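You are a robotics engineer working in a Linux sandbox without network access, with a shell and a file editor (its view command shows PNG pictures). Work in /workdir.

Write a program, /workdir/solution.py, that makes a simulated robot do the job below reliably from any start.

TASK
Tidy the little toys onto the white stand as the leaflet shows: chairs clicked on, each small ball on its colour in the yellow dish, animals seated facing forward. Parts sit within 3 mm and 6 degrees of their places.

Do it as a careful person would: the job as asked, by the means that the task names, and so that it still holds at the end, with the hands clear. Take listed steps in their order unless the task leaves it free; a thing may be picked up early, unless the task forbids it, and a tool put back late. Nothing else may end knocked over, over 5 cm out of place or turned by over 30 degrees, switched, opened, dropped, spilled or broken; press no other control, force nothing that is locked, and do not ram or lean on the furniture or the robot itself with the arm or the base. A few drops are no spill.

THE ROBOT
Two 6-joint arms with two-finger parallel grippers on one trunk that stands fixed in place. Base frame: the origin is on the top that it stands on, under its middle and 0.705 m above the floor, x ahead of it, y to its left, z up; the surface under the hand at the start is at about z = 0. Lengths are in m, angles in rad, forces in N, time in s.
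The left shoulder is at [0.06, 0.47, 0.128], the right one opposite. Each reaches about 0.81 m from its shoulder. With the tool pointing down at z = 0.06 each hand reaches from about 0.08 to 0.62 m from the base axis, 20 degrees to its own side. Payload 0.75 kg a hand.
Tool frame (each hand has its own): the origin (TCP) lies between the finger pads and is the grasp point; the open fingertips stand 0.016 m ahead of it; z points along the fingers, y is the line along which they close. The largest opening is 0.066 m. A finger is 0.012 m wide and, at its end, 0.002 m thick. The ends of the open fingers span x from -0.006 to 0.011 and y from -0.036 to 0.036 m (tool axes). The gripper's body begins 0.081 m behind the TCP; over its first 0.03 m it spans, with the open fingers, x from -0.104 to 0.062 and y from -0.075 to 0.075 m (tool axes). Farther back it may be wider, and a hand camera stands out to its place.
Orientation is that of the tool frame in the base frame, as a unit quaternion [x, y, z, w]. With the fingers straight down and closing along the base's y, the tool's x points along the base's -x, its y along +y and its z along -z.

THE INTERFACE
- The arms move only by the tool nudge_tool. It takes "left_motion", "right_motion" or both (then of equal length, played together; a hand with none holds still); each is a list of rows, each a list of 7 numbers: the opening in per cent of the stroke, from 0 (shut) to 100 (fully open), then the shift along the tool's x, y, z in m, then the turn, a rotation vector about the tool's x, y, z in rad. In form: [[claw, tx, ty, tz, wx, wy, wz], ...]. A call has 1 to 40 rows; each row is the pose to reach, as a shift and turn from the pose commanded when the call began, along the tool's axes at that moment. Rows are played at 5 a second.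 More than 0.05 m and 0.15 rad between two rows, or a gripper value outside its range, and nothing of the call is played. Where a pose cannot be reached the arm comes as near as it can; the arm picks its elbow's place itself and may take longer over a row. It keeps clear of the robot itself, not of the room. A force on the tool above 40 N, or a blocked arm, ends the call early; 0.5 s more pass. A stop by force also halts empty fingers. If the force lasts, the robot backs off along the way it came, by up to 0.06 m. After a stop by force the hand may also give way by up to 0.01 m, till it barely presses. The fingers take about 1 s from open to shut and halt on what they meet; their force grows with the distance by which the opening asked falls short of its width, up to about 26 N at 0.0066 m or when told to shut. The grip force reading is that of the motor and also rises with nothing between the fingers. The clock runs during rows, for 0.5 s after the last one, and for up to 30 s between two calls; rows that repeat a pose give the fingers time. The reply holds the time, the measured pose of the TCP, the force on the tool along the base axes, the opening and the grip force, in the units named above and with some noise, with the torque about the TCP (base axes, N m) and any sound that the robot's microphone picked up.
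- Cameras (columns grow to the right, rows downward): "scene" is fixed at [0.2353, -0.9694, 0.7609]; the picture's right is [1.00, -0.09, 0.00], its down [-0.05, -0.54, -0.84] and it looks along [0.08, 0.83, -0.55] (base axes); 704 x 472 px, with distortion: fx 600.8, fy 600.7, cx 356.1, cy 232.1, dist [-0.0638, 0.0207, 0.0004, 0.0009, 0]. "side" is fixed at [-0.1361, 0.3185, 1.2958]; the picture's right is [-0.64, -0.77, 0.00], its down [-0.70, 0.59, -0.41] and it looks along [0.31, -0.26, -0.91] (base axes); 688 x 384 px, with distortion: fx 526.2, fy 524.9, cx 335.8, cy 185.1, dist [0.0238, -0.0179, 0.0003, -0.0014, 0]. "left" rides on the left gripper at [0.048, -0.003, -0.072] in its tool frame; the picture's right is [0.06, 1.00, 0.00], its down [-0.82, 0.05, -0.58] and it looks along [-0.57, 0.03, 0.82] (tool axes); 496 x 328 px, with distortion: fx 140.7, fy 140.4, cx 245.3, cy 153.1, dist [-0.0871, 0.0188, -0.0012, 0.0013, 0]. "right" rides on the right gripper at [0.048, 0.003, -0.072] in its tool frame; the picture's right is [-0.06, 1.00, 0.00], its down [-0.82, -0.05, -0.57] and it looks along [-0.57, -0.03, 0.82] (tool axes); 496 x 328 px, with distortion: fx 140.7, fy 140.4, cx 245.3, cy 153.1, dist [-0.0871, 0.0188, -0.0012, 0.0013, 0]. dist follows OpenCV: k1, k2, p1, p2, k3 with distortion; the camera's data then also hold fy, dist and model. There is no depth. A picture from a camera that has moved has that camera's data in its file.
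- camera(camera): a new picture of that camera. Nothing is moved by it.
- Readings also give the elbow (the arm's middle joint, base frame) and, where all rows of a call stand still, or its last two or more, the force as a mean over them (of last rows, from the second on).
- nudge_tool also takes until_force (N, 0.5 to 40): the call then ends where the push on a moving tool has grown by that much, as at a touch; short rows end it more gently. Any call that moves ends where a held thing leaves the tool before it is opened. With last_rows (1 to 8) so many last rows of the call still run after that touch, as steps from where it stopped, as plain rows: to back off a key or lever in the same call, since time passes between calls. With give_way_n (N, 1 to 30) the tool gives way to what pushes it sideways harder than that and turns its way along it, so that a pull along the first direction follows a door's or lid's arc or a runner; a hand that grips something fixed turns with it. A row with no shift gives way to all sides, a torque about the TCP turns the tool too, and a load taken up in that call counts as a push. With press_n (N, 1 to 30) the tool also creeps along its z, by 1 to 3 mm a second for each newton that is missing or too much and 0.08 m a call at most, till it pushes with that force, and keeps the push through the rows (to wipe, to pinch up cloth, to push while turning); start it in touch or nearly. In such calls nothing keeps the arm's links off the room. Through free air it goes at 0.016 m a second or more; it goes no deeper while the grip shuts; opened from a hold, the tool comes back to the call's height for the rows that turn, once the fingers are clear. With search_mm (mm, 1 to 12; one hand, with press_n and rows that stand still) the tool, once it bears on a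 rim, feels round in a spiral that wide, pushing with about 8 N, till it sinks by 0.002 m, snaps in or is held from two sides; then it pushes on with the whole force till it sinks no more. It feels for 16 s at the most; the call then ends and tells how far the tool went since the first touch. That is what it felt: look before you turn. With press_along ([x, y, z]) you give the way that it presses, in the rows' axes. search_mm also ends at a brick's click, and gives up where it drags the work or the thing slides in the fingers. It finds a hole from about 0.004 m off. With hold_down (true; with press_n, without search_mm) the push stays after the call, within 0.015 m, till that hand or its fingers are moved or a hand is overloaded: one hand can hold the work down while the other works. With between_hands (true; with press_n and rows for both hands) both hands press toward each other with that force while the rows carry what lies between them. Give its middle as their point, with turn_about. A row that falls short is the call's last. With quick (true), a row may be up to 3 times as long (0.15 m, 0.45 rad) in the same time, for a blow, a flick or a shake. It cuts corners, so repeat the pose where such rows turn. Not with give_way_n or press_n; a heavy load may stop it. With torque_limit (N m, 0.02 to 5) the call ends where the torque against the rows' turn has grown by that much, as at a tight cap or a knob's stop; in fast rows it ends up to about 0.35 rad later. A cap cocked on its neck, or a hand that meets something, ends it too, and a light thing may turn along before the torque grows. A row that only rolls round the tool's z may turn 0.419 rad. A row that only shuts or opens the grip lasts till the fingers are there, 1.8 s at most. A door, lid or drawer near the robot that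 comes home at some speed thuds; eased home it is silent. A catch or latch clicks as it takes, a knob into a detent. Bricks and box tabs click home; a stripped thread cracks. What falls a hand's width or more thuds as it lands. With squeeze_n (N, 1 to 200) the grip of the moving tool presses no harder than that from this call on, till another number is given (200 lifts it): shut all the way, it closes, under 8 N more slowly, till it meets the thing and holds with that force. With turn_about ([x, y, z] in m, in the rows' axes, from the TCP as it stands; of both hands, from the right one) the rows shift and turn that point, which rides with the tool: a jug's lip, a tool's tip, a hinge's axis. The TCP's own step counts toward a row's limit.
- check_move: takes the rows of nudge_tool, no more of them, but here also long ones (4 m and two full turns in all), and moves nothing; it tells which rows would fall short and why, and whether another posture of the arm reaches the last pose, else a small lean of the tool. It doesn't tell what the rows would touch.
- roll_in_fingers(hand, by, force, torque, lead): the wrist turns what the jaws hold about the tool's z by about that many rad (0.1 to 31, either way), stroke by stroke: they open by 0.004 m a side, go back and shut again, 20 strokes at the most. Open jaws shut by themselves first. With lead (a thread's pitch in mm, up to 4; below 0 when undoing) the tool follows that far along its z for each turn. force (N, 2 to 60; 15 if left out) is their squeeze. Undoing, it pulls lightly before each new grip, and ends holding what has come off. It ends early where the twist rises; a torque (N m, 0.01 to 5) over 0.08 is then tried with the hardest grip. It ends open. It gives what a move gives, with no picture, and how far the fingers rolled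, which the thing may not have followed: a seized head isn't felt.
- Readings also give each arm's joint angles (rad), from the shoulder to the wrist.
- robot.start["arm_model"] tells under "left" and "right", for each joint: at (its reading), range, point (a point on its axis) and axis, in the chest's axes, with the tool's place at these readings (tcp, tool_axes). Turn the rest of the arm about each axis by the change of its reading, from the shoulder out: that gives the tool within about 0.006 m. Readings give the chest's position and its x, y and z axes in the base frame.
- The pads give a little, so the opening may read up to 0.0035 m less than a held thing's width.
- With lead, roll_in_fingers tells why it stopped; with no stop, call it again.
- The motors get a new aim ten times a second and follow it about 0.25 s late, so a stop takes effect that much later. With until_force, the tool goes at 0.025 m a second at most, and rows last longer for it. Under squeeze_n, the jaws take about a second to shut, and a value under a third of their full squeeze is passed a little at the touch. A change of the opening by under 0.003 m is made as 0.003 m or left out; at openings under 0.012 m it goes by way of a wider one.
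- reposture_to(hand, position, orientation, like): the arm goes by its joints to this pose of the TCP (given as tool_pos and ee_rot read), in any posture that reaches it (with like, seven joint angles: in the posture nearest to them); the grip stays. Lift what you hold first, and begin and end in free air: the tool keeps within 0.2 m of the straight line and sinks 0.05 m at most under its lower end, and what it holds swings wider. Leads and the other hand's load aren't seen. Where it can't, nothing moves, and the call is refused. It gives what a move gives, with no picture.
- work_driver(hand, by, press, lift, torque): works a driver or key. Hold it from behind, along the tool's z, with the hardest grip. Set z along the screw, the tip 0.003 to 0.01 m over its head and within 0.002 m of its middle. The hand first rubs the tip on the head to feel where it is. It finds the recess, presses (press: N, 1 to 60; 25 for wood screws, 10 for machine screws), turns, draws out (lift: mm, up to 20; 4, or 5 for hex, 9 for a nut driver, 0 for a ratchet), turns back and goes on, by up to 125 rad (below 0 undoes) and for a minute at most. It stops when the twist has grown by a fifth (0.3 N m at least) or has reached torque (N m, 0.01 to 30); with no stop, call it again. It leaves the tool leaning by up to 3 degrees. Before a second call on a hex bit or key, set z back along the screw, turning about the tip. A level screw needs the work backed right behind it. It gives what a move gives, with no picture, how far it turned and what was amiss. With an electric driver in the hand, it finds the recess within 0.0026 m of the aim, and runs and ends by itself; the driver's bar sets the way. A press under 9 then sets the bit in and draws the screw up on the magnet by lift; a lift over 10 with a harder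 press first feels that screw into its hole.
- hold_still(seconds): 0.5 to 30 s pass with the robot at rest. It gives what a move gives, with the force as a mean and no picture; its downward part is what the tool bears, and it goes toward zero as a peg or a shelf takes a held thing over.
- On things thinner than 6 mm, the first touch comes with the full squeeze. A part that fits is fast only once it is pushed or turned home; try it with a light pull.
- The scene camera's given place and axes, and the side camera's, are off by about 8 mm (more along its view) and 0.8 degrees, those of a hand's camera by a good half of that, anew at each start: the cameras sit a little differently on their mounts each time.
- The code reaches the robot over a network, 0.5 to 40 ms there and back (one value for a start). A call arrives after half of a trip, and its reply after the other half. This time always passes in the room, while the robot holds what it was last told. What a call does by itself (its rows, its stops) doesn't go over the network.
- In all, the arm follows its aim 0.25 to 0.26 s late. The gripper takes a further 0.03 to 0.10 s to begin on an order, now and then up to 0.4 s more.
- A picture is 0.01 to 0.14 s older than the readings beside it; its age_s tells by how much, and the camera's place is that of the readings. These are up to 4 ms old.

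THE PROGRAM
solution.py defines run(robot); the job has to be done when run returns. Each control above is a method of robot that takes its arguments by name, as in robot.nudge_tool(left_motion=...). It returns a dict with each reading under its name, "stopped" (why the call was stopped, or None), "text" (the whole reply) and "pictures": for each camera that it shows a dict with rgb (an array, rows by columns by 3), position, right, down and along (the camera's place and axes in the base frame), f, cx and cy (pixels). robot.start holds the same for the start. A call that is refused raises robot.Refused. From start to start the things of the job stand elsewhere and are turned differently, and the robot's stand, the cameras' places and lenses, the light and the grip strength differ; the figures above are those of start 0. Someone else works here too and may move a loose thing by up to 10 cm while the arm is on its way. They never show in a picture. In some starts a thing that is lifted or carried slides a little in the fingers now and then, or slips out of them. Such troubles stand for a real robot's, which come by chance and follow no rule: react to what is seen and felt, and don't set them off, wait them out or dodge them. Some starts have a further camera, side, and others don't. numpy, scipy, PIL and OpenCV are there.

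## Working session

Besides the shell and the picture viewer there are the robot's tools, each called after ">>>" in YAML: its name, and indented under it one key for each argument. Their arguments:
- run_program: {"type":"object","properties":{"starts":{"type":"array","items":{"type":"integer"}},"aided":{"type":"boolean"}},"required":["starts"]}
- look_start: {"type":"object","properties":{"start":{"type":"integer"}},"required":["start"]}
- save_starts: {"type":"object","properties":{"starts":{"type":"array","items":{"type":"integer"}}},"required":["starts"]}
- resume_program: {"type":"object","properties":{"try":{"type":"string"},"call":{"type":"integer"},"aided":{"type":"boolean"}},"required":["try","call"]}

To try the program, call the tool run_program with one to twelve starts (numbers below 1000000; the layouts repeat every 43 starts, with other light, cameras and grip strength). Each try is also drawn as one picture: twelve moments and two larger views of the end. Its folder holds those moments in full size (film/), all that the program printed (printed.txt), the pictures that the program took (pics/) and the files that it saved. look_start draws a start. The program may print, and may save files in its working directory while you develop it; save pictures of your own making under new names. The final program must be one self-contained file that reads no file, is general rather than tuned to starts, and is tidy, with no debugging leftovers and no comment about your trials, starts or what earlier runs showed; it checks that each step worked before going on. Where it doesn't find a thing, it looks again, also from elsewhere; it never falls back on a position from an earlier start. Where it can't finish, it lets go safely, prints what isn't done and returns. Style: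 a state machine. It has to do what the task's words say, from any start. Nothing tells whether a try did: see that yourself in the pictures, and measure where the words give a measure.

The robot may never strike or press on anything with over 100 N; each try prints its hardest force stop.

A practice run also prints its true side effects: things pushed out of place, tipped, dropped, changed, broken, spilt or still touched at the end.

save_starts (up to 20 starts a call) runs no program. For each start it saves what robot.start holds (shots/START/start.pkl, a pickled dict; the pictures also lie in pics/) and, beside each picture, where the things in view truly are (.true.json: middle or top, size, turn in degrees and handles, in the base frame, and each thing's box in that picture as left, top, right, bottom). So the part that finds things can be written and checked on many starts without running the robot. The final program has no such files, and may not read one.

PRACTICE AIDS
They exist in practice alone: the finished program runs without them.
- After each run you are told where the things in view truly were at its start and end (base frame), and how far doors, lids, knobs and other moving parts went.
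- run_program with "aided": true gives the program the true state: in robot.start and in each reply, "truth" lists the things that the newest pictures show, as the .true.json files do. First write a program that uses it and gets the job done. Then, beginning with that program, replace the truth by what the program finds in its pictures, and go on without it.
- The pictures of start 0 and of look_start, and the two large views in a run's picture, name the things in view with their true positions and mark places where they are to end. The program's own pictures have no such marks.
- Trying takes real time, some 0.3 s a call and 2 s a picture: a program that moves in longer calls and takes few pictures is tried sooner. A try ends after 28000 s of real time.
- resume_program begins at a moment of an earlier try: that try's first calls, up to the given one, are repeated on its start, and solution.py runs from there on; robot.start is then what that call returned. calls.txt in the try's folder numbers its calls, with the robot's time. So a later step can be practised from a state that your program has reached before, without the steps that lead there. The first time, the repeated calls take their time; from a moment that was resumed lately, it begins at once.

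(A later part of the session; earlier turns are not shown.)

```bash
cd /workdir && cat src/j_job.py
```

```text
# ---------------------------------------------------------------- the job

JOINT_WEIGHTS = np.array([3, 3, 3, 1.5, 1.5, 0.5])
LANES = {"left": [0.1, 0.33], "right": [-0.15]}
ROUGHLY, RESTING, IN_HAND = spread(20, 15, 6, 10), spread(10, 3, 0.5, 15), spread(4, 4, 5, 8)
SEATED, FIXED = spread(5, 0.4, 0.5, 10), spread(1, 1, 0.2, 0.6)
SURE, LIKELY, HELD = 0.46, 0.35, 0.27  # least scores of a fit: anywhere, where the thing is expected, in the fingers
TRIES, STOPS = 14, 25                  # for each part, and in all


class Job:
    """A state machine: each state is a method that returns the next one."""

    def __init__(self, robot):
        self.robot = robot
        self.hands = [Hand(robot, side) for side in ("left", "right")]
        self.stand, self.parts = Stand(), leaflet_parts()
        self.ground, self.smooth = unexplored_ground(), None
        self.hand = self.part = None  # the hand at work and the part in question
        self.grip = None              # the tool's pose in that part's frame
        self.source = None            # where the part was picked up
        self.stopover = None          # where it is to be set down, if not on its seat
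        self.vouched = False          # whether the other hand has just seen the stand
        self.surveys = self.stops = self.misses = 0

    def run(self):
        state = self.survey
        while state and self.stops < 2 * STOPS:
            try:
                state = state()
            except (Stopped, self.robot.Refused):
                self.stops, state = self.stops + 1, self.recover
        missing = [part.name for part in self.parts if not part.seated]
        print("Not in place: " + ", ".join(missing) if missing else "All toys are in place.")

    # -------- what is where

    def things(self, *without):
        return [(thing.shape, thing.frame) for thing in (self.stand, *self.parts)
                if thing.frame is not None and thing not in without]

    def terrain(self, *without):
        walls = max([0.51, *[abs(frame[1, 3]) + 0.12 for _, frame in self.things()]])
        return Terrain(self.ground, self.things(*without, *[hand.load for hand in self.hands]), walls)

    def place_stand(self, frame):
        for part in self.parts:
            if part.seated:
                part.frame = frame @ inverse(self.stand.frame) @ part.frame
        self.stand.frame = frame

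    def seat(self, part):
        return self.stand.frame @ part.seat

    def target(self, height=0.0):
        """The tool's pose that puts its load at the height over where it is to go."""
        goal = self.seat(self.part) if self.stopover is None else self.stopover
        return shifted(goal @ inverse(self.hand.held), UP * height)

    def is_held(self):
        return self.hand.gap > 0.5 * self.part.gap

    def is_on_peg(self):
        return self.part.peg and is_near(self.hand.tool @ self.hand.held, self.seat(self.part), 7, 15)

    # -------- moving and looking

    def travel(self, goal):
        hand = self.hand
        hand.follow(hand.paced(route(hand, goal, self.terrain(), hand.balls()), 0.03 if hand.load is None else 0.015))

    def lift(self, height):
        hand = self.hand
        goal = hand.tool_at(hand.joints_for(shifted(hand.tool, UP * height), 0.3))
        hand.go(goal, 0.01 if hand.load is None else 0.005)

    def park(self, hand):
        self.hand, rest = hand, pose(hand.chain.shoulder * (1, 0.85, 0) + (0.17, 0, 0.25), DOWN)
        if not is_near(hand.tool, rest, 60, 180):
            self.travel(rest)

    def use(self, hand):
        for other in self.hands:
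            if other is not hand:
                self.park(other)
        self.hand = hand

    def look_at(self, point, ranges, leans, earlier=None):
        """A view of the point: one unlike the earlier ones, or without those one with the hand square."""
        hand = self.hand
        frames = hand.viewpoints(point, ranges, leans)
        joints = hand.joints_for(frames)
        if earlier is None:
            cost = norm(turn_of(frames[:, :3, :3] @ DOWN), axis=1)
        else:
            unlike = [norm((joints - view.joints) * JOINT_WEIGHTS, axis=1) for view in earlier]
            cost = 0.3 * norm((joints - hand.joints) * JOINT_WEIGHTS, axis=1) - np.min(unlike or [0], 0)
        free = (hand.chain.room(joints) > 0.08) & (self.terrain().clearance(frames, hand.balls()) > 22 * MM)
        if free.any():
            self.travel(frames[free][cost[free].argmin()])
        return hand.look()

    def look_around(self, point, ranges=(0.22, 0.26)):
        """Three views of the point, by the nearest free hand."""
        free = [hand for hand in self.hands if hand.load is None]
        self.use(min(free, key=lambda hand: norm(hand.chain.shoulder - point)))
        views = []
        for _ in range(3):
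            views.append(self.look_at(point, ranges, (0, 18, 35), views))
        return views

    def sweep(self, hand):
        """Views of the table along lanes that run away from the robot."""
        self.use(hand)
        return [self.look_at(np.array([x, y, 0.02]), [0.29], (0, 10, 20, 30))
                for number, y in enumerate(LANES[hand.side]) for x in (0.44, 0.29, 0.14)[::(-1) ** number]]

    def sight(self, calibration, view):
        """Calibrates with the stand, if the view shows it."""
        reaches, fit = (12, 8, 5, 3, 2), None
        view.hand.placed(view)
        if calibration.sightings[view.hand]:
            fit = Fit([view], self.stand.shape, calibration.stand, ROUGHLY, (), reaches)
        if fit is None or fit.support < 0.7:
            fit = likeliest(upright_fits(self.stand, [view], [], ROUGHLY, reaches))
        if fit and fit.support > 0.7 and fit.count > 120:
            calibration.add(view, fit)
            calibration.solve()

    def leads(self, part):
        """Places to look for the part: where it was last, then wherever a sweep shows its colour."""
        if part.frame is not None:
            yield apply(part.frame, part.patch) * (1, 1, 0) + 25 * MM * UP
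        views = [view for hand in self.hands for view in self.sweep(hand)]
        for fit in self.ranked(part, tumbled_fits(part, views, self.things(), 8))[:3]:
            yield apply(fit.frame, part.patch)

    def ranked(self, part, fits):
        """The likeliest fits first; those that are tilted, or where something unknown stood, count for less."""
        for fit in fits:
            fit.score -= 0.1 * self.is_cluttered(apply(fit.frame, part.patch)) + 0.04 * (tilt_of(fit.frame) > 3 * DEG)
        return sorted(fits, key=lambda fit: -fit.score)

    def is_cluttered(self, place):
        """Whether something unknown stood at the place when the table was surveyed."""
        return self.ground[FINE.cells(place)] > 20 * MM

    def sees_load(self, view, least=HELD):
        """Measures the part between the fingers anew, if the view shows it there."""
        hand, part = self.hand, self.part
        expected = view.tool @ hand.held
        fit = best_fit(part, [view], self.things(part), expected, IN_HAND, (10, 6, 4, 2.5, 2), 0.4)
        seen = fit.score > least and is_near(fit.frame, expected, 25, 360)
        if seen:
            hand.held, part.frame = inverse(view.tool) @ fit.frame, fit.frame
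        return seen

    def clings(self, view):
        """Whether the part has come up with the open hand."""
        left_behind = best_fit(self.part, [view], self.things(self.part), self.part.frame, RESTING, faith=0.3)
        return left_behind.score < SURE and self.sees_load(view, max(left_behind.score + 0.1, LIKELY))

    def sees_stand(self, views):
        """Measures the stand anew, if it is still where it was."""
        chairs = [part for part in self.parts if isinstance(part, Chair)]
        fixed = chairs if all(chair.seated for chair in chairs) else []
        fit = Fit(views, Stand(fixed).shape, self.stand.frame, FIXED, self.things(self.stand, *fixed), (5, 4, 2.5, 2))
        if fit.support > 0.55:
            self.place_stand(fit.frame)
        return fit.support > 0.55

    def locate_stand(self, views):
        """Whether the views show the stand, with all that is on it, where it was or anywhere else."""
        if self.sees_stand(views):
            return True
        seated = [part for part in self.parts if part.seated]
        fit = likeliest(upright_fits(Stand(seated), views, self.things(self.stand, *seated), RESTING), LIKELY)
        if fit:
            self.place_stand(fit.frame)
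        return bool(fit) and self.sees_stand(views)

    def sits_right(self, part, views, leeway=0.0):
        """Whether the views show the part on its seat, within its play and the leeway (mm); they also tell its pose."""
        fit = best_fit(part, views, self.things(part), self.seat(part), SEATED, faith=0.3)
        if fit.score > LIKELY:
            part.frame = fit.frame
        return fit.score > LIKELY and is_near(fit.frame, self.seat(part), part.play + leeway + 0.07 * part.tries, 4 + leeway)

    # -------- planning

    def costs(self, terrain, frames):
        """The awkwardness of each grip, for each hand, on the part at these poses."""
        tools = frames[..., None, :, :] @ self.part.grips
        return np.array([awkwardness(hand, tools, terrain, self.part) for hand in self.hands])

    def stopovers(self, terrain):
        """Upright poses on smooth, free table, as near to both arms as may be."""
        part = self.part
        room = cv2.distanceTransform((self.smooth & FINE.workable & (terrain.heights < 6 * MM)).astype(np.uint8), cv2.DIST_L2, 5) * FINE.pitch
        far = np.max([norm(FINE.xy - hand.chain.shoulder[:2], axis=-1) for hand in self.hands], 0)
        cost = far - terrain.layers[5].clip(0, 0.09) + 9 * np.maximum(part.width + 8 * MM - room, 0)
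        spots = []
        for _ in range(3):
            spots.append(FINE.xy[np.unravel_index(cost.argmin(), FINE.shape)])
            cost[norm(FINE.xy - spots[-1], axis=-1) < 50 * MM] += 1
        return np.array([pose((*spot, part.resting - 3 * MM), yaw=yaw) for spot in spots for yaw in part.yaws[::2]])

    # -------- states

    def survey(self):
        """Calibrates both arms on the stand, and finds the parts and whatever else stands about."""
        self.surveys += 1
        if self.surveys > 4:
            return self.finish
        calibration, views = Calibration(self.hands), []
        for hand in self.hands:
            along, around = self.sweep(hand), []
            for view in along:
                if calibration.stand is None or view.shows(calibration.stand[:3, 3]):
                    self.sight(calibration, view)
            while calibration.stand is not None and len(around) < 5:
                around.append(self.look_at(apply(calibration.stand, STAND_TOP * MM * UP), (0.26, 0.3), (0, 18, 35), around))
                self.sight(calibration, around[-1])
            views += along + around
        if not calibration.is_sound():
            return self.survey
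        views = [view.hand.placed(view) for view in views]
        self.stand.frame = calibration.stand
        for part in sorted(self.parts, key=lambda part: -part.width):
            fit = likeliest(upright_fits(part, views, self.things(), RESTING), LIKELY + 0.05)
            part.frame = fit and fit.frame
        self.ground, self.smooth = explored_ground(views, self.things())
        return self.choose

    def choose(self):
        """Turns to the first part of the leaflet that isn't seated."""
        for part in self.parts if self.stops < STOPS else ():
            if not part.seated and part.tries < TRIES and (part.base is None or part.base.seated):
                self.part, part.tries = part, part.tries + 1
                return self.find if part.frame is None else self.plan
        return self.review

    def find(self):
        """Looks for a part that isn't where it was thought to be, however it lies now."""
        part = self.part
        for place in self.leads(part):
            views, part.frame = self.look_around(place), None
            if part.base and self.sees_stand(views) and self.sits_right(part, views, 0.3):
                part.seated = True
                return self.choose
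            part.frame = None
            fits = upright_fits(part, views, self.things(), RESTING) + tumbled_fits(part, views, self.things(), 2)
            if fit := likeliest(self.ranked(part, fits), LIKELY + 0.05):
                part.frame = fit.frame
                if self.is_cluttered(apply(fit.frame, part.patch)):
                    self.ground[norm(FINE.xy - apply(fit.frame, part.patch)[:2], axis=-1) < part.reach] = 5 * MM
                return self.choose
        part.tries += 4
        return self.choose

    def find_stand(self):
        """Looks for the stand with the free hand, while the other one keeps its load."""
        carrier, self.misses = self.hand, self.misses + 1
        self.lift(40 * MM)
        self.vouched = self.locate_stand(self.look_around(self.stand.frame[:3, 3], (0.3, 0.34)))
        self.use(carrier)
        return self.carry

    def plan(self):
        """Chooses the hand and the grip, and a stopover on the table if one grip won't do."""
        part, terrain = self.part, self.terrain(self.part)
        loose = (lambda cost: cost.min(-1, keepdims=True)) if isinstance(part, Ball) else (lambda cost: cost)
        taking, putting = self.costs(terrain, part.frame) + part.grip_costs, loose(self.costs(terrain, self.seat(part)))
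        cost, self.stopover = taking + putting, None
        if cost.min() > 2.3:
            stopovers = self.stopovers(terrain)
            between = loose(self.costs(terrain, stopovers))
            onward = (between + putting[:, None]).min((0, 2))
            both = taking[:, None] + between + onward[:, None]
            if both.min() < cost.min():
                choice = both.min((0, 2)).argmin()
                cost, self.stopover = both[:, choice], stopovers[choice]
        if not np.isfinite(cost.min()):
            part.tries += 3
            return self.find
        hand, grip = np.unravel_index(cost.argmin(), cost.shape)
        self.grip = part.grips[grip]
        self.use(self.hands[hand])
        return self.approach

    def approach(self):
        """Lowers the open hand around the part, which it watches on the way."""
        hand, part = self.hand, self.part
        hand.opening, planned = part.opening, part.frame
        self.travel(shifted(planned @ self.grip, UP * part.rise))
        for share in (0.6, 0.0, None):
            fit = best_fit(part, [hand.look()], self.things(part), part.frame, RESTING, faith=0.15)
            if fit.score > LIKELY:
                part.frame = fit.frame
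            if fit.score <= LIKELY or not is_near(fit.frame, planned, 10, 12):
                self.lift(part.rise)
                return self.choose if fit.score > SURE else self.find
            if share is not None:
                hand.go(shifted(part.frame @ self.grip, UP * share * part.rise), 0.008)
        hand.settle(shifted(part.frame @ self.grip, -UP * part.sink), 1.2 * MM, 1 * MM, 3)
        return self.grasp

    def grasp(self):
        """Closes the fingers and lifts, unless the part is a chair that is on its peg already."""
        hand, part = self.hand, self.part
        hand.load, hand.held, hand.heard = part, inverse(hand.tool) @ part.frame, ""
        hand.held[1, 3] -= apply(hand.held, part.pinch)[1]
        self.source, self.misses = part.frame, 0
        hand.grip(0)
        if abs(hand.gap - part.gap) > 9 * MM:
            return self.let_go
        if not (isinstance(part, Chair) and self.is_on_peg()):
            self.lift(part.rise)
        return self.carry

    def carry(self):
        """Makes sure of the hold, and brings the part over where it is to go."""
        hand, part = self.hand, self.part
        if not self.is_held():
            return self.let_go
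        if isinstance(part, Chair) and self.is_on_peg():
            self.stopover = None
            return self.press if self.misses < 3 else self.release
        seen, terrain = self.sees_load(hand.look()), self.terrain()
        if isinstance(part, Ball):
            grip = part.grips[self.costs(terrain, self.target() @ hand.held)[self.hands.index(hand)].argmin()]
            hand.held = pose(hand.held[:3, 3], grip[:3, :3].T)
        fit_to_go = np.isfinite(awkwardness(hand, self.target(), terrain, part, 0))
        if not fit_to_go or (self.stopover is None and (not seen or self.misses > 3 or self.stops > STOPS)):
            spots = self.stopovers(terrain)
            cost = awkwardness(hand, spots @ inverse(hand.held), terrain, part)
            self.stopover = spots[cost.argmin()] if np.isfinite(cost.min()) else self.source
        self.travel(self.target(part.rise))
        return self.lower

    def lower(self):
        """Lines the part up with its place in ever smaller steps, watching both."""
        hand, part = self.hand, self.part
        if self.stopover is not None:
            self.sees_load(hand.look())
            hand.go(self.target(10 * MM), 0.008)
            hand.push(self.target(-3 * MM))
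            return self.release
        heights = part.peg + np.array([5.5, 2.5, 2.5, 2.5] if part.peg else [8, 4, 1.3, 1.3, 1.3]) * MM
        vouched, self.vouched = self.vouched, False
        for height in heights:
            view, planned = hand.look(), self.target()
            if not self.is_held():
                return self.let_go
            if not self.sees_load(view) or not is_near(self.target(), planned, 20, 15):
                return self.retry
            if not self.sees_stand([view]) and not vouched:
                return self.find_stand
            if self.target(height)[2, 3] < hand.tool[2, 3] - 5 * MM:
                hand.go(self.target(height), 0.008)
            if hand.settle(self.target(height), 0.6 * MM, 1 * MM, 4) and height == heights[-1]:
                break
        return self.engage if part.peg else self.release

    def engage(self):
        """Starts the part onto its peg, by feel if it comes down on the peg's rim."""
        hand, part = self.hand, self.part
        hand.push(self.target(part.peg - 6 * MM))
        if (hand.tool - self.target(part.peg))[2, 3] > -3 * MM:
            hand.feel()
            view = hand.look()
            if not self.sees_load(view):
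                return self.retry
            self.sees_stand([view])
        return self.press

    def press(self):
        """Pushes the part down its peg; a chair ever harder, till it is heard to snap on."""
        hand, part = self.hand, self.part
        hand.push(self.target(-4 * MM))
        if not self.is_on_peg():
            return self.retry
        if isinstance(part, Chair):
            for depth in np.arange(9, 55, 5) * MM:
                if "snap" in hand.heard or hand.force[2] > 30:
                    break
                hand.push(self.target(-depth))
            part.seated = "snap" in hand.heard or is_near(hand.tool, self.target(), 3, 6)
        return self.release

    def retry(self):
        """Rises to line the part up anew."""
        self.misses += 1
        self.lift(15 * MM)
        return self.carry

    def release(self):
        """Opens the fingers, rises and checks how the part sits."""
        hand, part = self.hand, self.part
        hand.grip(0, 2)
        part.frame, hand.load = hand.tool @ hand.held, None
        hand.grip(part.opening)
        self.lift(part.rise)
        view = hand.look()
        if not part.seated and part.tries < TRIES and self.clings(view):
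            hand.load, part.tries, self.stopover, self.misses = part, part.tries + 1, None, 0
            hand.grip(0)
            return self.carry
        if self.stopover is None:
            self.sees_stand([view])
            right = self.sits_right(part, [view])
            part.seated = part.seated if isinstance(part, Chair) else right
        return self.choose

    def let_go(self):
        """Gives up a hold that has failed."""
        hand, part = self.hand, self.part
        part.frame, hand.load = hand.tool @ hand.held, None
        hand.grip(part.opening)
        self.lift(50 * MM)
        return self.find

    def recover(self):
        """Goes on after a move was stopped."""
        if self.smooth is None:
            self.lift(30 * MM)
            return self.survey
        if self.hand.load and self.hand.load.seated:
            return self.release
        for hand in self.hands:
            if hand.load:
                self.use(hand)
                self.misses += 1
                return self.carry
        self.lift(40 * MM)
        return self.choose

    def review(self):
        """Looks over the parts that lie loose on their seats."""
        views = self.look_around(apply(self.stand.frame, np.array([0, 20, 55]) * MM), (0.25, 0.28))
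        self.locate_stand(views)
        loose = [part for part in self.parts if part.seated and not part.peg]
        amiss = [part for part in loose if not self.sits_right(part, views, 0.6)]
        for part in amiss:
            part.seated = False
        return self.choose if amiss else self.finish

    def finish(self):
        """Takes the hands away."""
        for hand in self.hands:
            self.park(hand)


def run(robot):
    Job(robot).run()
```

```bash
cd /workdir && python build.py dev && cat build.py && cat dev/wrap.py && ls runs | tail -20
```

```text
1754 lines
import glob,sys,re
s=''.join(open(f).read() for f in sorted(glob.glob('/workdir/src/*.py')))
if 'dev' in sys.argv:
    st=re.findall(r'    def (\w+)\(self\):',s[s.index('# -------- states'):])
    s+='\n\n_STATES=%r\n_DROP=%s\n'%(st,sys.argv[2] if len(sys.argv)>2 else '{}')+open('/workdir/dev/wrap.py').read()
open('/workdir/solution.py','w').write(s);compile(s,'solution.py','exec');print(len(s.splitlines()),'lines')
"""Logs states and fits of the job; appended to the program in practice."""
import pickle,time,json,traceback
np.set_printoptions(precision=1,suppress=True,linewidth=220)
_U=np.array([MM,MM,MM,DEG,DEG,DEG]);_OUT=open('notes.txt','w');_J={'ev':[]}
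_N={'stand':'white toy stand','dish':'little yellow dish','red chair':'little red chair','blue chair':'little blue chair','pink ball':'small pink spiky ball','blue ball':'small blue spiky ball','green ball':'small green spiky ball','bear':'little brown bear','rabbit':'little white rabbit'}
def _note(*a):print(*a,file=_OUT,flush=True)
class _Rec:
    def __init__(s,robot):s.r=robot;s.start=robot.start;s.Refused=robot.Refused;s.log=[];s.truth={};s.clock=0;s.seen(robot.start)
    def seen(s,r):
        for x in r.get('truth',[]):
            o=s.truth.get(x['name']);j=_J.get('job')
            if o and j and (norm(np.subtract(o['centre'],x['centre']))>.0025) and not any(h.load is not None and _N[h.load.name]==x['name'] for h in j.hands) and not(j.part and _N[j.part.name]==x['name'] and _J['state'] in('release',)):_note('   MOVED',len(s.log),x['name'],o['centre'],x['centre'],x.get('yaw'),x.get('tilt'))
            s.truth[x['name']]=x
        s.clock=r.get('clock',s.clock)
    def __getattr__(s,n):
        def f(**k):
            try:r=getattr(s.r,n)(**k)
            except s.Refused as e:_note('   REFUSED',n,e);raise
            s.log.append((n,k,r));s.seen(r)
            if 'out of reach' in r['text']:_note('   call',len(s.log),'REACH',[l for l in r['text'].split('\n') if 'out of reach' in l])
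            if r.get('heard') or r.get('stopped'):_note('   call',len(s.log),'HEARD',r.get('heard'),'STOPPED',r.get('stopped'))
            return r
        return f
def _tp(t):
    M=pose(t['centre'],yaw=t['yaw']*DEG)
    if 'ball' not in t['name']:M[2,3]=t['foot_top_z'][0]
    return M
def _rel(j,p):
    T=j.robot.truth
    if _N[p.name] not in T or _N['stand'] not in T:return ''
    t=T[_N[p.name]];M=inverse(_tp(T[_N['stand']])@p.seat)@_tp(t)
    return 'TRUE %s'%(M[:3,3]*1e3)+('' if 'ball' in p.name else ' yaw %.0f tilt %s'%(yaw_of(M)/DEG,t['tilt']))
def _est(j,p,F):
    M=inverse(j.seat(p))@F;return 'EST %s'%(offset(M,np.eye(4))/_U)
def _state(n):
    f=getattr(Job,n)
    def g(s):
        _J['state']=n
        if n!='choose':_note('%s %s %s call %d t %.0f'%(n.upper(),s.part.name if s.part else '',s.hand.side if s.hand else '',len(s.robot.log),s.robot.clock))
        if n in('find','find_stand','retry','recover','let_go'):_J['ev'].append(n+':'+(s.part.name if s.part else ''))
        r=f(s)
        if n=='plan' and s.grip is not None:_note('   grip lean %.0f head %.0f stopover %s'%(180-tilt_of(s.grip)/DEG,np.arctan2(-s.grip[0,1],s.grip[1,1])/DEG,None if s.stopover is None else s.stopover[:3,3]*1e3))
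        if n=='carry' and s.stopover is not None:_note('   to stopover',s.stopover[:3,3]*1e3)
        if n=='grasp':_note('   gap %.1f'%(s.hand.gap*1e3))
        if n=='survey':_note('   missing',[p.name for p in s.parts if p.frame is None])
        if n=='find' and s.part.frame is not None:_note('   found at',s.part.frame[:3,3]*1e3,'tilt %.0f'%(tilt_of(s.part.frame)/DEG),{k:v for k,v in s.robot.truth.get(_N[s.part.name],{}).items() if k in('centre','yaw','tilt')})
        return r
    setattr(Job,n,g)
for _n in _STATES:_state(_n)
_bf=best_fit
def best_fit(thing,views,others,start,*a,**k):
    f=_bf(thing,views,others,start,*a,**k);j=_J['job'];st=_J['state']
    if st not in('survey','find') or (f.score>.36 and thing.name!='stand'):_note('   fit %s sc %.2f sup %.2f n %d'%(thing.name,f.score,f.support,f.count),offset(f.frame,start)/_U if st not in('survey','find','release','review') else (f.frame[:3,3]*1e3,round(tilt_of(f.frame)/DEG)) if st in('survey','find') else '',_est(j,thing,f.frame)+' '+_rel(j,thing) if st in('release','review','lower') and thing.name!='stand' else '')
    return f
_ss=Job.sees_stand
def _s(s,v):
    o=s.stand.frame;r=_ss(s,v);d=offset(s.stand.frame,o)/_U
    if not r or abs(d[:3]).max()>1.2:_note('   stand',r,d)
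    return r
Job.sees_stand=_s
_so=Calibration.is_sound
def _s2(s):
    _note('   sightings',[len(x) for x in s.sightings.values()],np.sort(norm(s.misses,axis=1)));return _so(s)
Calibration.is_sound=_s2
_pu=Arm.push
def _p(s,t):
    e=offset(s.tool,t)/_U;r=_pu(s,t);_note('   push from',e,'to',offset(s.tool,t)/_U,'f',s.force);return r
Arm.push=_p
_fe=Arm.feel
def _p3(s):
    j=_J['job'];_J['ev'].append('feel:'+j.part.name);_fe(s);_note('   FEEL to',offset(s.tool,j.target())/_U,[l for l in s.reply['text'].split('\n') if 'first touch' in l or 'stopped' in l])
Arm.feel=_p3
_se=Arm.settle
def _p2(s,t,*a):
    n=len(s.robot.log);r=_se(s,t,*a);_note('   settle',r,len(s.robot.log)-n,offset(s.tool,t)/_U);return r
Arm.settle=_p2
_tr=Job.travel
def _t(s,goal):
    h=s.hand
    if h.load is not None and _J['state']=='carry' and _DROP.get(h.load.name):
        share=_DROP[h.load.name].pop(0)
        path=h.paced(route(h,goal,s.terrain(),h.balls()),0.015);n=max(int(share*len(path)),1)
        h.follow(path[:n]);h.opening=h.load.opening;h.send([path[min(n+k,len(path)-1)]+h.bias for k in(2,4,6)]);h.grip(0);_note('   DROPPED');raise Stopped('dropped')
    _tr(s,goal)
Job.travel=_t
def run(robot):
    robot=_Rec(robot);t=time.time();j=None
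    try:
        _J['state']='';j=Job(robot);_J['job']=j;j.run()
    except BaseException:_note(traceback.format_exc());raise
    finally:
        for p in j.parts if j else ():_note('FINAL',p.name,'tries',p.tries,p.seated,_rel(j,p))
        _note('EVENTS',_J['ev'])
        _note('END real %.0f s, cpu %.0f s, clock %.0f'%(time.time()-t,time.process_time(),robot.clock));pickle.dump(dict(log=robot.log,start=robot.start),open('log.pkl','wb'))
019_start3
019_start30
019_start39
019_start4
019_start5
019_start7
020_start10
020_start12
020_start13
020_start14
020_start16
020_start17
020_start25
020_start37
020_start5
020_start6
020_start8
020_start9
021_start14
022_start6
```

```bash
cd /workdir && cat src/a_geometry.py src/b_shape.py src/c_models.py
```

```text
import contextlib
import copy

import cv2
import numpy as np
from scipy.optimize import least_squares
from scipy.spatial import ConvexHull
from scipy.spatial.transform import Rotation

MM = 1e-3
DEG = np.pi / 180
AHEAD, ASIDE, UP = np.eye(3)
norm = np.linalg.norm


# ---------------------------------------------------------------- geometry
# Poses are 4 x 4 matrices, and steps are a shift and a rotation vector. Both may come in stacks.

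def turn(vector):
    """Rotation matrix of a rotation vector."""
    vector = np.array(vector, float)
    return Rotation.from_rotvec(vector.reshape(-1, 3)).as_matrix().reshape(vector.shape + (3,))


def turn_of(matrix):
    """Rotation vector of a rotation matrix or pose."""
    return Rotation.from_matrix(matrix[..., :3, :3].reshape(-1, 3, 3)).as_rotvec().reshape(matrix.shape[:-2] + (3,))


def about(axis, angles):
    """Rotation matrices about the x (0), y (1) or z (2) axis."""
    angles = np.asarray(angles, float)
    result = np.zeros(angles.shape + (3, 3))
    first, second = (axis + 1) % 3, (axis + 2) % 3
    result[..., axis, axis] = 1
    result[..., first, first] = result[..., second, second] = np.cos(angles)
    result[..., second, first], result[..., first, second] = np.sin(angles), -np.sin(angles)
    return result


def pose(position=(0, 0, 0), rotation=None, yaw=0.0):
    rotation = about(2, yaw) if rotation is None else rotation
    result = np.zeros(np.broadcast_shapes(np.shape(position)[:-1], rotation.shape[:-2]) + (4, 4))
    result[..., :3, :3], result[..., :3, 3], result[..., 3, 3] = rotation, position, 1
    return result


def inverse(frame):
    back = np.swapaxes(frame[..., :3, :3], -1, -2)
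    return pose(-(back @ frame[..., :3, 3:])[..., 0], back)


def apply(frame, points):
    shift = frame[..., :3, 3] if np.ndim(points) == 1 else frame[..., None, :3, 3]
    return np.asarray(points) @ np.swapaxes(frame[..., :3, :3], -1, -2) + shift


def moved(frame, step):
    """The frame shifted by step[:3] and turned about its own origin by step[3:]."""
    return pose(frame[..., :3, 3] + step[..., :3], turn(step[..., 3:]) @ frame[..., :3, :3])


def shifted(frame, shift):
    return pose(frame[..., :3, 3] + shift, frame[..., :3, :3])


def offset(frame, reference):
    """The step that moves the reference onto the frame."""
    twist = turn_of(frame[..., :3, :3] @ np.swapaxes(reference[..., :3, :3], -1, -2))
    return np.concatenate([(frame - reference)[..., :3, 3], twist], -1)


def is_near(frame, reference, shift, angle):
    """Whether two poses agree within the shift (mm) and the angle (degrees)."""
    step = offset(frame, reference)
    return norm(step[:3]) < shift * MM and norm(step[3:]) < angle * DEG


def yaw_of(frame):
    return np.arctan2(frame[1, 0] - frame[0, 1], frame[0, 0] + frame[1, 1])


def tilt_of(frame):
    return np.arccos(np.clip(frame[..., 2, 2], -1, 1))


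def wrap(angle):
    return (angle + np.pi) % (2 * np.pi) - np.pi


def unit(vectors):
    return vectors / (norm(vectors, axis=-1, keepdims=True) + 1e-12)


def deviations(shift, height, tilt, yaw):
    """A step's standard deviations, from mm and degrees."""
    return np.array([shift * MM, shift * MM, height * MM, tilt * DEG, tilt * DEG, yaw * DEG])


def spread(shift, height, tilt, yaw):
    """Information matrix of a pose from its standard deviations (mm and degrees)."""
    return np.diag(deviations(shift, height, tilt, yaw) ** -2.0)


# ---------------------------------------------------------------- solid models

# Each colour is a stroke in the chromaticity plane: both ends and the width.
COLOURS = {
    "white": (0.0, -0.005, 0.015, 0.03, 0.02),
    "wood": (0.04, 0.115, 0.07, 0.17, 0.022),
    "brown": (0.135, 0.19, 0.25, 0.34, 0.026),
    "yellow": (0.07, 0.27, 0.12, 0.47, 0.032),
    "red": (0.38, 0.21, 0.68, 0.39, 0.04),
    "pink": (0.2, 0.045, 0.37, 0.12, 0.032),
    "blue": (-0.09, -0.18, -0.26, -0.48, 0.045),
    "green": (-0.25, 0.12, -0.55, 0.26, 0.055),
}
COLOUR = {name: index for index, name in enumerate([*COLOURS, "black", "any"])}
BLACK, ANY = COLOUR["black"], COLOUR["any"]
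FACES = 64
KIN = np.eye(len(COLOUR))  # how far a seen colour passes for a true one: in warm light, shade or sheen
for seen_as, truly in (("wood", "white"), ("black", "white"), ("pink", "red"), ("brown", "red"), ("brown", "yellow")):
    KIN[COLOUR[seen_as], COLOUR[truly]] = 0.4


def arc(radius, z, at=(0, 0), half=180.0, count=120):
    """Points on a level circle, up to `half` degrees to both sides of the y axis."""
    angle = np.linspace(-half, half, count) * DEG
    return np.c_[at[0] + radius * np.sin(angle), at[1] + radius * np.cos(angle), np.full(count, z)]


class Shape:
    """A union of coloured convex solids, with the edges that a picture can show. Built in mm."""

    def __init__(self):
        self.solids, self.colours, self.corners = [], [], []
        self.curves, self.rims, self.ovals, self.drums = [], [], [], []

    def _add(self, colour, corners, centre=None, matrix=None, planes=()):
        planes = np.array(planes, float).reshape(-1, 4) * [1, 1, 1, MM]
        self.solids.append((centre, matrix, planes))
        self.colours.append(COLOUR[colour])
        self.corners.append(np.array(corners) * MM)

    def oval(self, colour, centre, radii, rotation=(0, 0, 0), weight=1.0):
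        axes = Rotation.from_euler("xyz", rotation, degrees=True).as_matrix() * radii
        sphere = np.vstack([arc(np.cos(lat), np.sin(lat), count=9)[:-1] for lat in np.linspace(-1.3, 1.3, 5)])
        centre, matrix = np.array(centre) * MM, np.linalg.inv(axes * MM)
        self._add(colour, sphere @ axes.T + centre / MM, centre, matrix)
        if weight:
            self.ovals.append((centre, matrix, axes * MM, weight))

    def drum(self, colour, radius, low, high, at=(0, 0), planes=(), sides=True, half=180.0):
        """An upright cylinder, cut by further planes (normal and distance)."""
        corners = np.vstack([arc(radius, z, at, half, 17) for z in (low, high)])
        self._add(colour, corners, np.array([*at, 0.0]) * MM, np.diag([1, 1, 0]) / (radius * MM),
                  [(0, 0, 1, high), (0, 0, -1, -low), *planes])
        if sides:
            self.drums.append(np.array([*at, radius, low, high]) * MM)

    def hull(self, colour, corners):
        planes = ConvexHull(corners).equations * [1, 1, 1, -1]
        self._add(colour, corners, planes=planes[np.unique(planes.round(3), axis=0, return_index=True)[1]])

    def edge(self, points, weight=1.0):
        points = np.array(points, float) * MM
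        self.curves.append((points, unit(np.gradient(points, axis=0)), np.full(len(points), weight), points))

    def rim(self, points, outward, upward, at=(0, 0)):
        """A round edge, bevelled by the given radius; its signs tell which way its two faces look."""
        self.edge(points)
        self.rims.append((self.curves.pop(), outward * MM * unit((points - (*at, 0)) * [1, 1, 0]), upward * MM * UP))

    def line(self, start, end, count=20, weight=1.0):
        self.edge(np.linspace(start, end, count), weight)

    def done(self):
        self.points = np.vstack(self.corners)
        self.middle = (self.points.min(0) + self.points.max(0)) / 2
        self.radius = norm(self.points - self.middle, axis=1).max() + 2 * MM
        self.colours = np.array(self.colours)
        return self

    def cast(self, eye, rays):
        """Distance to, and number of, the first face that each ray meets."""
        depth, face = np.full(len(rays), np.inf), np.full(len(rays), -1)
        to_middle = self.middle - eye
        close = np.flatnonzero(to_middle @ to_middle - np.maximum(rays @ to_middle, 0) ** 2 < self.radius ** 2)
        rays, nearest, found = rays[close], depth[close], face[close]
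        for index, (centre, matrix, planes) in enumerate(self.solids if len(close) else ()):
            enter, leave, side = np.zeros(len(rays)), np.full(len(rays), np.inf), 0
            if matrix is not None:
                origin, along = matrix @ (eye - centre), rays @ matrix.T
                a, b = np.einsum("ij,ij->i", along, along) + 1e-12, along @ origin
                square = b * b - a * (origin @ origin - 1)
                root = np.sqrt(np.maximum(square, 0))
                enter, leave = (-b - root) / a, np.where(square > 0, (-b + root) / a, -np.inf)
            if len(planes):
                slope = planes[:, :3] @ rays.T + 1e-12
                cross = (planes[:, 3] - planes[:, :3] @ eye)[:, None] / slope
                fronts = np.where(slope < 0, cross, -np.inf)
                front = fronts.max(0)
                side = np.where(front > enter, fronts.argmax(0) + 1, 0)
                enter, leave = np.maximum(enter, front), np.minimum(leave, np.where(slope > 0, cross, np.inf).min(0))
            hit = (enter < leave) & (enter > 0) & (enter < nearest)
            nearest, found = np.where(hit, enter, nearest), np.where(hit, index * FACES + side, found)
        depth[close], face[close] = nearest, found
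        return depth, face

    def contour(self, eye):
        """All edges and outlines as seen from the eye: points, tangents, weights, and points without bevels."""
        curves = list(self.curves)
        for (points, tangents, weights, _), outward, upward in self.rims:
            across = unit(np.cross(tangents, points - eye))
            first, second = (across * outward).sum(1), across @ upward
            inset = (first * second > 0) * (first + second - np.sign(first) * np.hypot(first, second))
            curves.append((points - inset[:, None] * across, tangents, np.where(first * second > 0, 1, 0.3), points))
        angle = np.linspace(0, 2 * np.pi, 90, endpoint=False)[:, None]
        for centre, matrix, axes, weight in self.ovals:
            sight = matrix @ (eye - centre)
            far = max(norm(sight), 1.001)
            across = unit(np.cross(sight, (0.31, 0.53, 0.79)))
            other = np.cross(sight / far, across)
            ring = np.sqrt(1 - far ** -2) * (np.cos(angle) * across + np.sin(angle) * other) + sight / far ** 2
            ring, tangent = ring @ axes.T + centre, np.cos(angle) * other - np.sin(angle) * across
            curves.append((ring, unit(tangent @ axes.T), np.full(len(ring), weight), ring))
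        for x, y, radius, low, high in self.drums:
            bearing = np.arctan2(eye[1] - y, eye[0] - x)
            wide = np.arccos(min(1.0, radius / (np.hypot(eye[0] - x, eye[1] - y) + 1e-9)))
            for angle in (bearing - wide, bearing + wide):
                side = np.linspace(low, high, 16)[:, None] * UP + (x + radius * np.cos(angle), y + radius * np.sin(angle), 0)
                curves.append((side, np.tile(UP, (16, 1)), np.ones(16), side))
        return [np.concatenate(column) for column in zip(*curves)]


class Assembly:
    """Shapes at their places on the first of them, taken as one shape."""

    def __init__(self, base, pieces):
        self.middle, self.radius, self.pieces = base.middle, base.radius, [(base, np.zeros(3)), *pieces]
        self.colours = np.concatenate([shape.colours for shape, _ in self.pieces])

    def cast(self, eye, rays):
        depth, face, first = np.inf, -1, 0
        for shape, at in self.pieces:
            far, own = shape.cast(eye - at, rays)
            depth, face = np.minimum(depth, far), np.where(far < depth, first + own, face)
            first += FACES * len(shape.colours)
        return depth, face

    def contour(self, eye):
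        curves = []
        for shape, at in self.pieces:
            points, tangents, weights, plain = shape.contour(eye - at)
            curves.append((points + at, tangents, weights, plain + at))
        return [np.concatenate(column) for column in zip(*curves)]


# ---------------------------------------------------------------- the toys and the hand
# Each toy's origin lies in the middle of its underside, and its y axis points to its back.

STAND_TOP, SEAT_TOP, CUP_RING, BALL_RADIUS, BALL_SEAT = 27.4, 22.0, 37.0, 22.6, 28.4
CHAIR_PEGS = {"red": (-42.0, 66.0), "blue": (42.0, 66.0)}
DISH_PEG = (0.0, -38.0)
CUPS = {colour: (CUP_RING * np.sin(angle * DEG), CUP_RING * np.cos(angle * DEG))
        for colour, angle in (("blue", 120), ("pink", -120), ("green", 0))}
SQUARE = np.array([(-1, -1), (1, -1), (1, 1), (-1, 1)])


def block(corners, low, high):
    return [(*corner, z) for corner in corners for z in (low, high)]


def stand_shape():
    shape, corners = Shape(), SQUARE * (80, 105)
    shape.hull("white", block(corners, 0, 25.9))
    for a, b in zip(corners, np.roll(corners, 1, 0)):
        for z, weight in ((25.9, 1.0), (0.3, 0.3)):
            shape.line((*(a + 0.03 * (b - a)), z), (*(b + 0.03 * (a - b)), z), 110, weight)
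    for colour, at, radius in (*[(colour, at, 21.7) for colour, at in CHAIR_PEGS.items()], ("yellow", DISH_PEG, 29.7)):
        shape.drum(colour, radius, STAND_TOP - 1, STAND_TOP, at, sides=False)
        shape.edge(arc(radius, STAND_TOP, at))
    for at in CHAIR_PEGS.values():
        corners = 6 * SQUARE + at
        shape.hull("wood", block(corners, STAND_TOP, 38.1))
        for a, b in zip(corners, np.roll(corners, 1, 0)):
            shape.line((*a, STAND_TOP + 1), (*a, 37), 8, 0.5)
            for z, weight in ((38.1, 0.5), (STAND_TOP, 0.3)):
                shape.line((*(a + 0.15 * (b - a)), z), (*(b + 0.15 * (a - b)), z), 10, weight)
    shape.drum("wood", 10, STAND_TOP, 42.7, DISH_PEG, [(0, -1, 0, 6 - DISH_PEG[1])])
    shape.edge(arc(10, 42.7, DISH_PEG, 125, 40), 0.5)
    shape.line((-7, DISH_PEG[1] - 6, 42.7), (7, DISH_PEG[1] - 6, 42.7), 10, 0.5)
    return shape.done()


def chair_shape(colour):
    shape, outer, inner, top, half = Shape(), 27.8, 23.8, 45.9, 68.8
    shape.drum(colour, outer, 0, SEAT_TOP)
    cuts = np.linspace(-half, half, 11) * DEG
    for a, b in zip(cuts, cuts[1:]):
        planes = [(-np.sin((a + b) / 2), -np.cos((a + b) / 2), 0, 0.07 - inner),
                  (-np.cos(a - 0.002), np.sin(a - 0.002), 0, 0), (np.cos(b + 0.002), -np.sin(b + 0.002), 0, 0)]
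        shape.drum(colour, outer, SEAT_TOP, top, planes=planes, sides=a == cuts[0], half=half)
    shape.rim(arc(outer, 0, count=170), 1.5, -1.5)
    shape.rim(arc(outer, SEAT_TOP, half=178 - half) * [1, -1, 1], 1.6, 1.6)
    shape.rim(arc(outer, top, half=half - 2, count=80), 0.55, 0.55)
    shape.rim(arc(inner, top, half=half - 2, count=70), -0.55, 0.55)
    for end in arc(1, 0, half=half, count=2):
        for radius in (inner, outer):
            shape.line(end * radius + UP * (SEAT_TOP + 1), end * radius + UP * (top - 2))
        shape.line(end * (inner + 1) + UP * top, end * (outer - 1) + UP * top, 3)
    return shape.done()


def dish_shape():
    shape, floor, cup, hub = Shape(), 4.4, 8.8, 16.0
    shape.drum("yellow", 56, 0, floor, sides=False)
    scallops = 65.6 + 2.26 * abs(np.sin(np.linspace(0, 16 * np.pi, 321)))
    rim = arc(1, 0, count=321) * scallops[:, None] + UP * 23.2
    shape.edge(rim)
    for first in range(0, 320, 20):
        ends = unit(rim[[first, first + 20]] * [1, 1, 0])
        shape.hull("yellow", np.vstack([rim[first:first + 21:5], 56 * ends, 53 * ends + UP * floor]))
    for colour, at in CUPS.items():
        shape.drum(colour, 15.85, floor, cup, at, sides=False)
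        for z in (floor, cup):
            shape.edge(arc(15.85, z, at, count=100))
    shape.drum("yellow", 13.2, floor, hub)
    shape.edge(arc(13.2, hub, count=70), 0.6)
    shape.drum("any", 10, hub - 1, hub + 0.05, planes=[(0, -1, 0, 6)], sides=False)
    shape.edge(arc(10, hub, half=122, count=50), 0.6)
    shape.line((-7, -6, hub), (7, -6, hub), 12, 0.6)
    return shape.done()


def ball_shape(colour):
    """A ball's origin is its centre."""
    shape = Shape()
    shape.oval(colour, (0, 0, 0), [BALL_RADIUS] * 3)
    return shape.done()


def animal_shape(fur, features):
    """Ovals by colour, centre, radii and turn; those off the middle come in pairs."""
    shape = Shape()
    for colour, centre, radii, (pitch, roll, yaw) in [
            (fur, (0, 5, 18.1), (19.1, 16.5, 23.3), (0, 0, 0)),
            (fur, (0, 3.2, 53.3), (18.4, 16.3, 16), (0, 0, 0)),
            (fur, (16.3, -2.7, 26.1), (5.6, 7.6, 11.1), (-16.6, 3.8, 6.2)),
            (fur, (11.5, -10.5, 7), (7.6, 11.5, 6.9), (1.7, 1.5, 13.8)),
            ("black", (8.1, -12.3, 57.9), (1.6, 1.8, 1.6), (0, 0, 0)), *features]:
        for side in (1, -1) if centre[0] else (1,):
            shape.oval(colour, np.multiply(centre, (side, 1, 1)), radii, (pitch, side * roll, side * yaw))
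    return shape.done()


BEAR = [("brown", (13.9, 3.5, 67.8), (6.1, 3.7, 6), (0, 0, 0)),
        ("any", (0, -12, 49.2), (7.9, 4.8, 5.6), (0, 0, 0)),
        ("black", (0, -16.6, 51.4), (2.1, 1.8, 1.3), (0, 0, 0)),
        ("any", (0, -8, 20.6), (10.5, 3.6, 14.8), (0, 0, 0))]
RABBIT = [("white", (8.6, 4.4, 79.7), (5.3, 3.5, 15.5), (0, 8.1, 0)),
          ("white", (0, -12.9, 50.1), (7.6, 3.6, 3.1), (0, 0, 0)),
          ("pink", (0, -16.9, 51.3), (2.2, 1.8, 1.4), (0, 0, 0)),
          ("pink", (8.4, 2.1, 77.9), (3.3, 1.5, 11.1), (3.7, 7.4, 0))]


def finger_shape(gap):
    """Both fingers in the tool's frame."""
    shape = Shape()
    for side in (-1, 1):
        def place(points):
            return (np.array(points, float) + (0, gap / MM / 2, 0)) * (1, side, 1)

        tip = place([(8.6, 0, 16.5), (8.6, 1.5, 16.5), (-1.4, 0, 16.5), (-1.4, 1.5, 16.5)])
        root = place([(24, 4, -44), (19.6, 26.25, -39), (-27.6, 7.4, -56), (-27.6, 24, -56), (15, 9, -60), (15, 24, -60)])
        shape.hull("black", np.vstack([tip, root]))
        knuckle = [(22, 4, -40), (28, 5, -47), (28, 8, -55), (21, 9, -60), (20, 10, -80), (-24, 10, -80), (-24, 10, -58)]
        shape.hull("black", place(knuckle + [(x, 25, z) for x, _, z in knuckle]))
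        for a, b in zip(tip[:3], root):
            shape.line(a + 0.03 * (b - a), a + 0.85 * (b - a), 70)
        shape.line(tip[0] + 0.15 * (tip[2] - tip[0]), tip[0] + 0.85 * (tip[2] - tip[0]), 8, 3)
    return shape.done()
```

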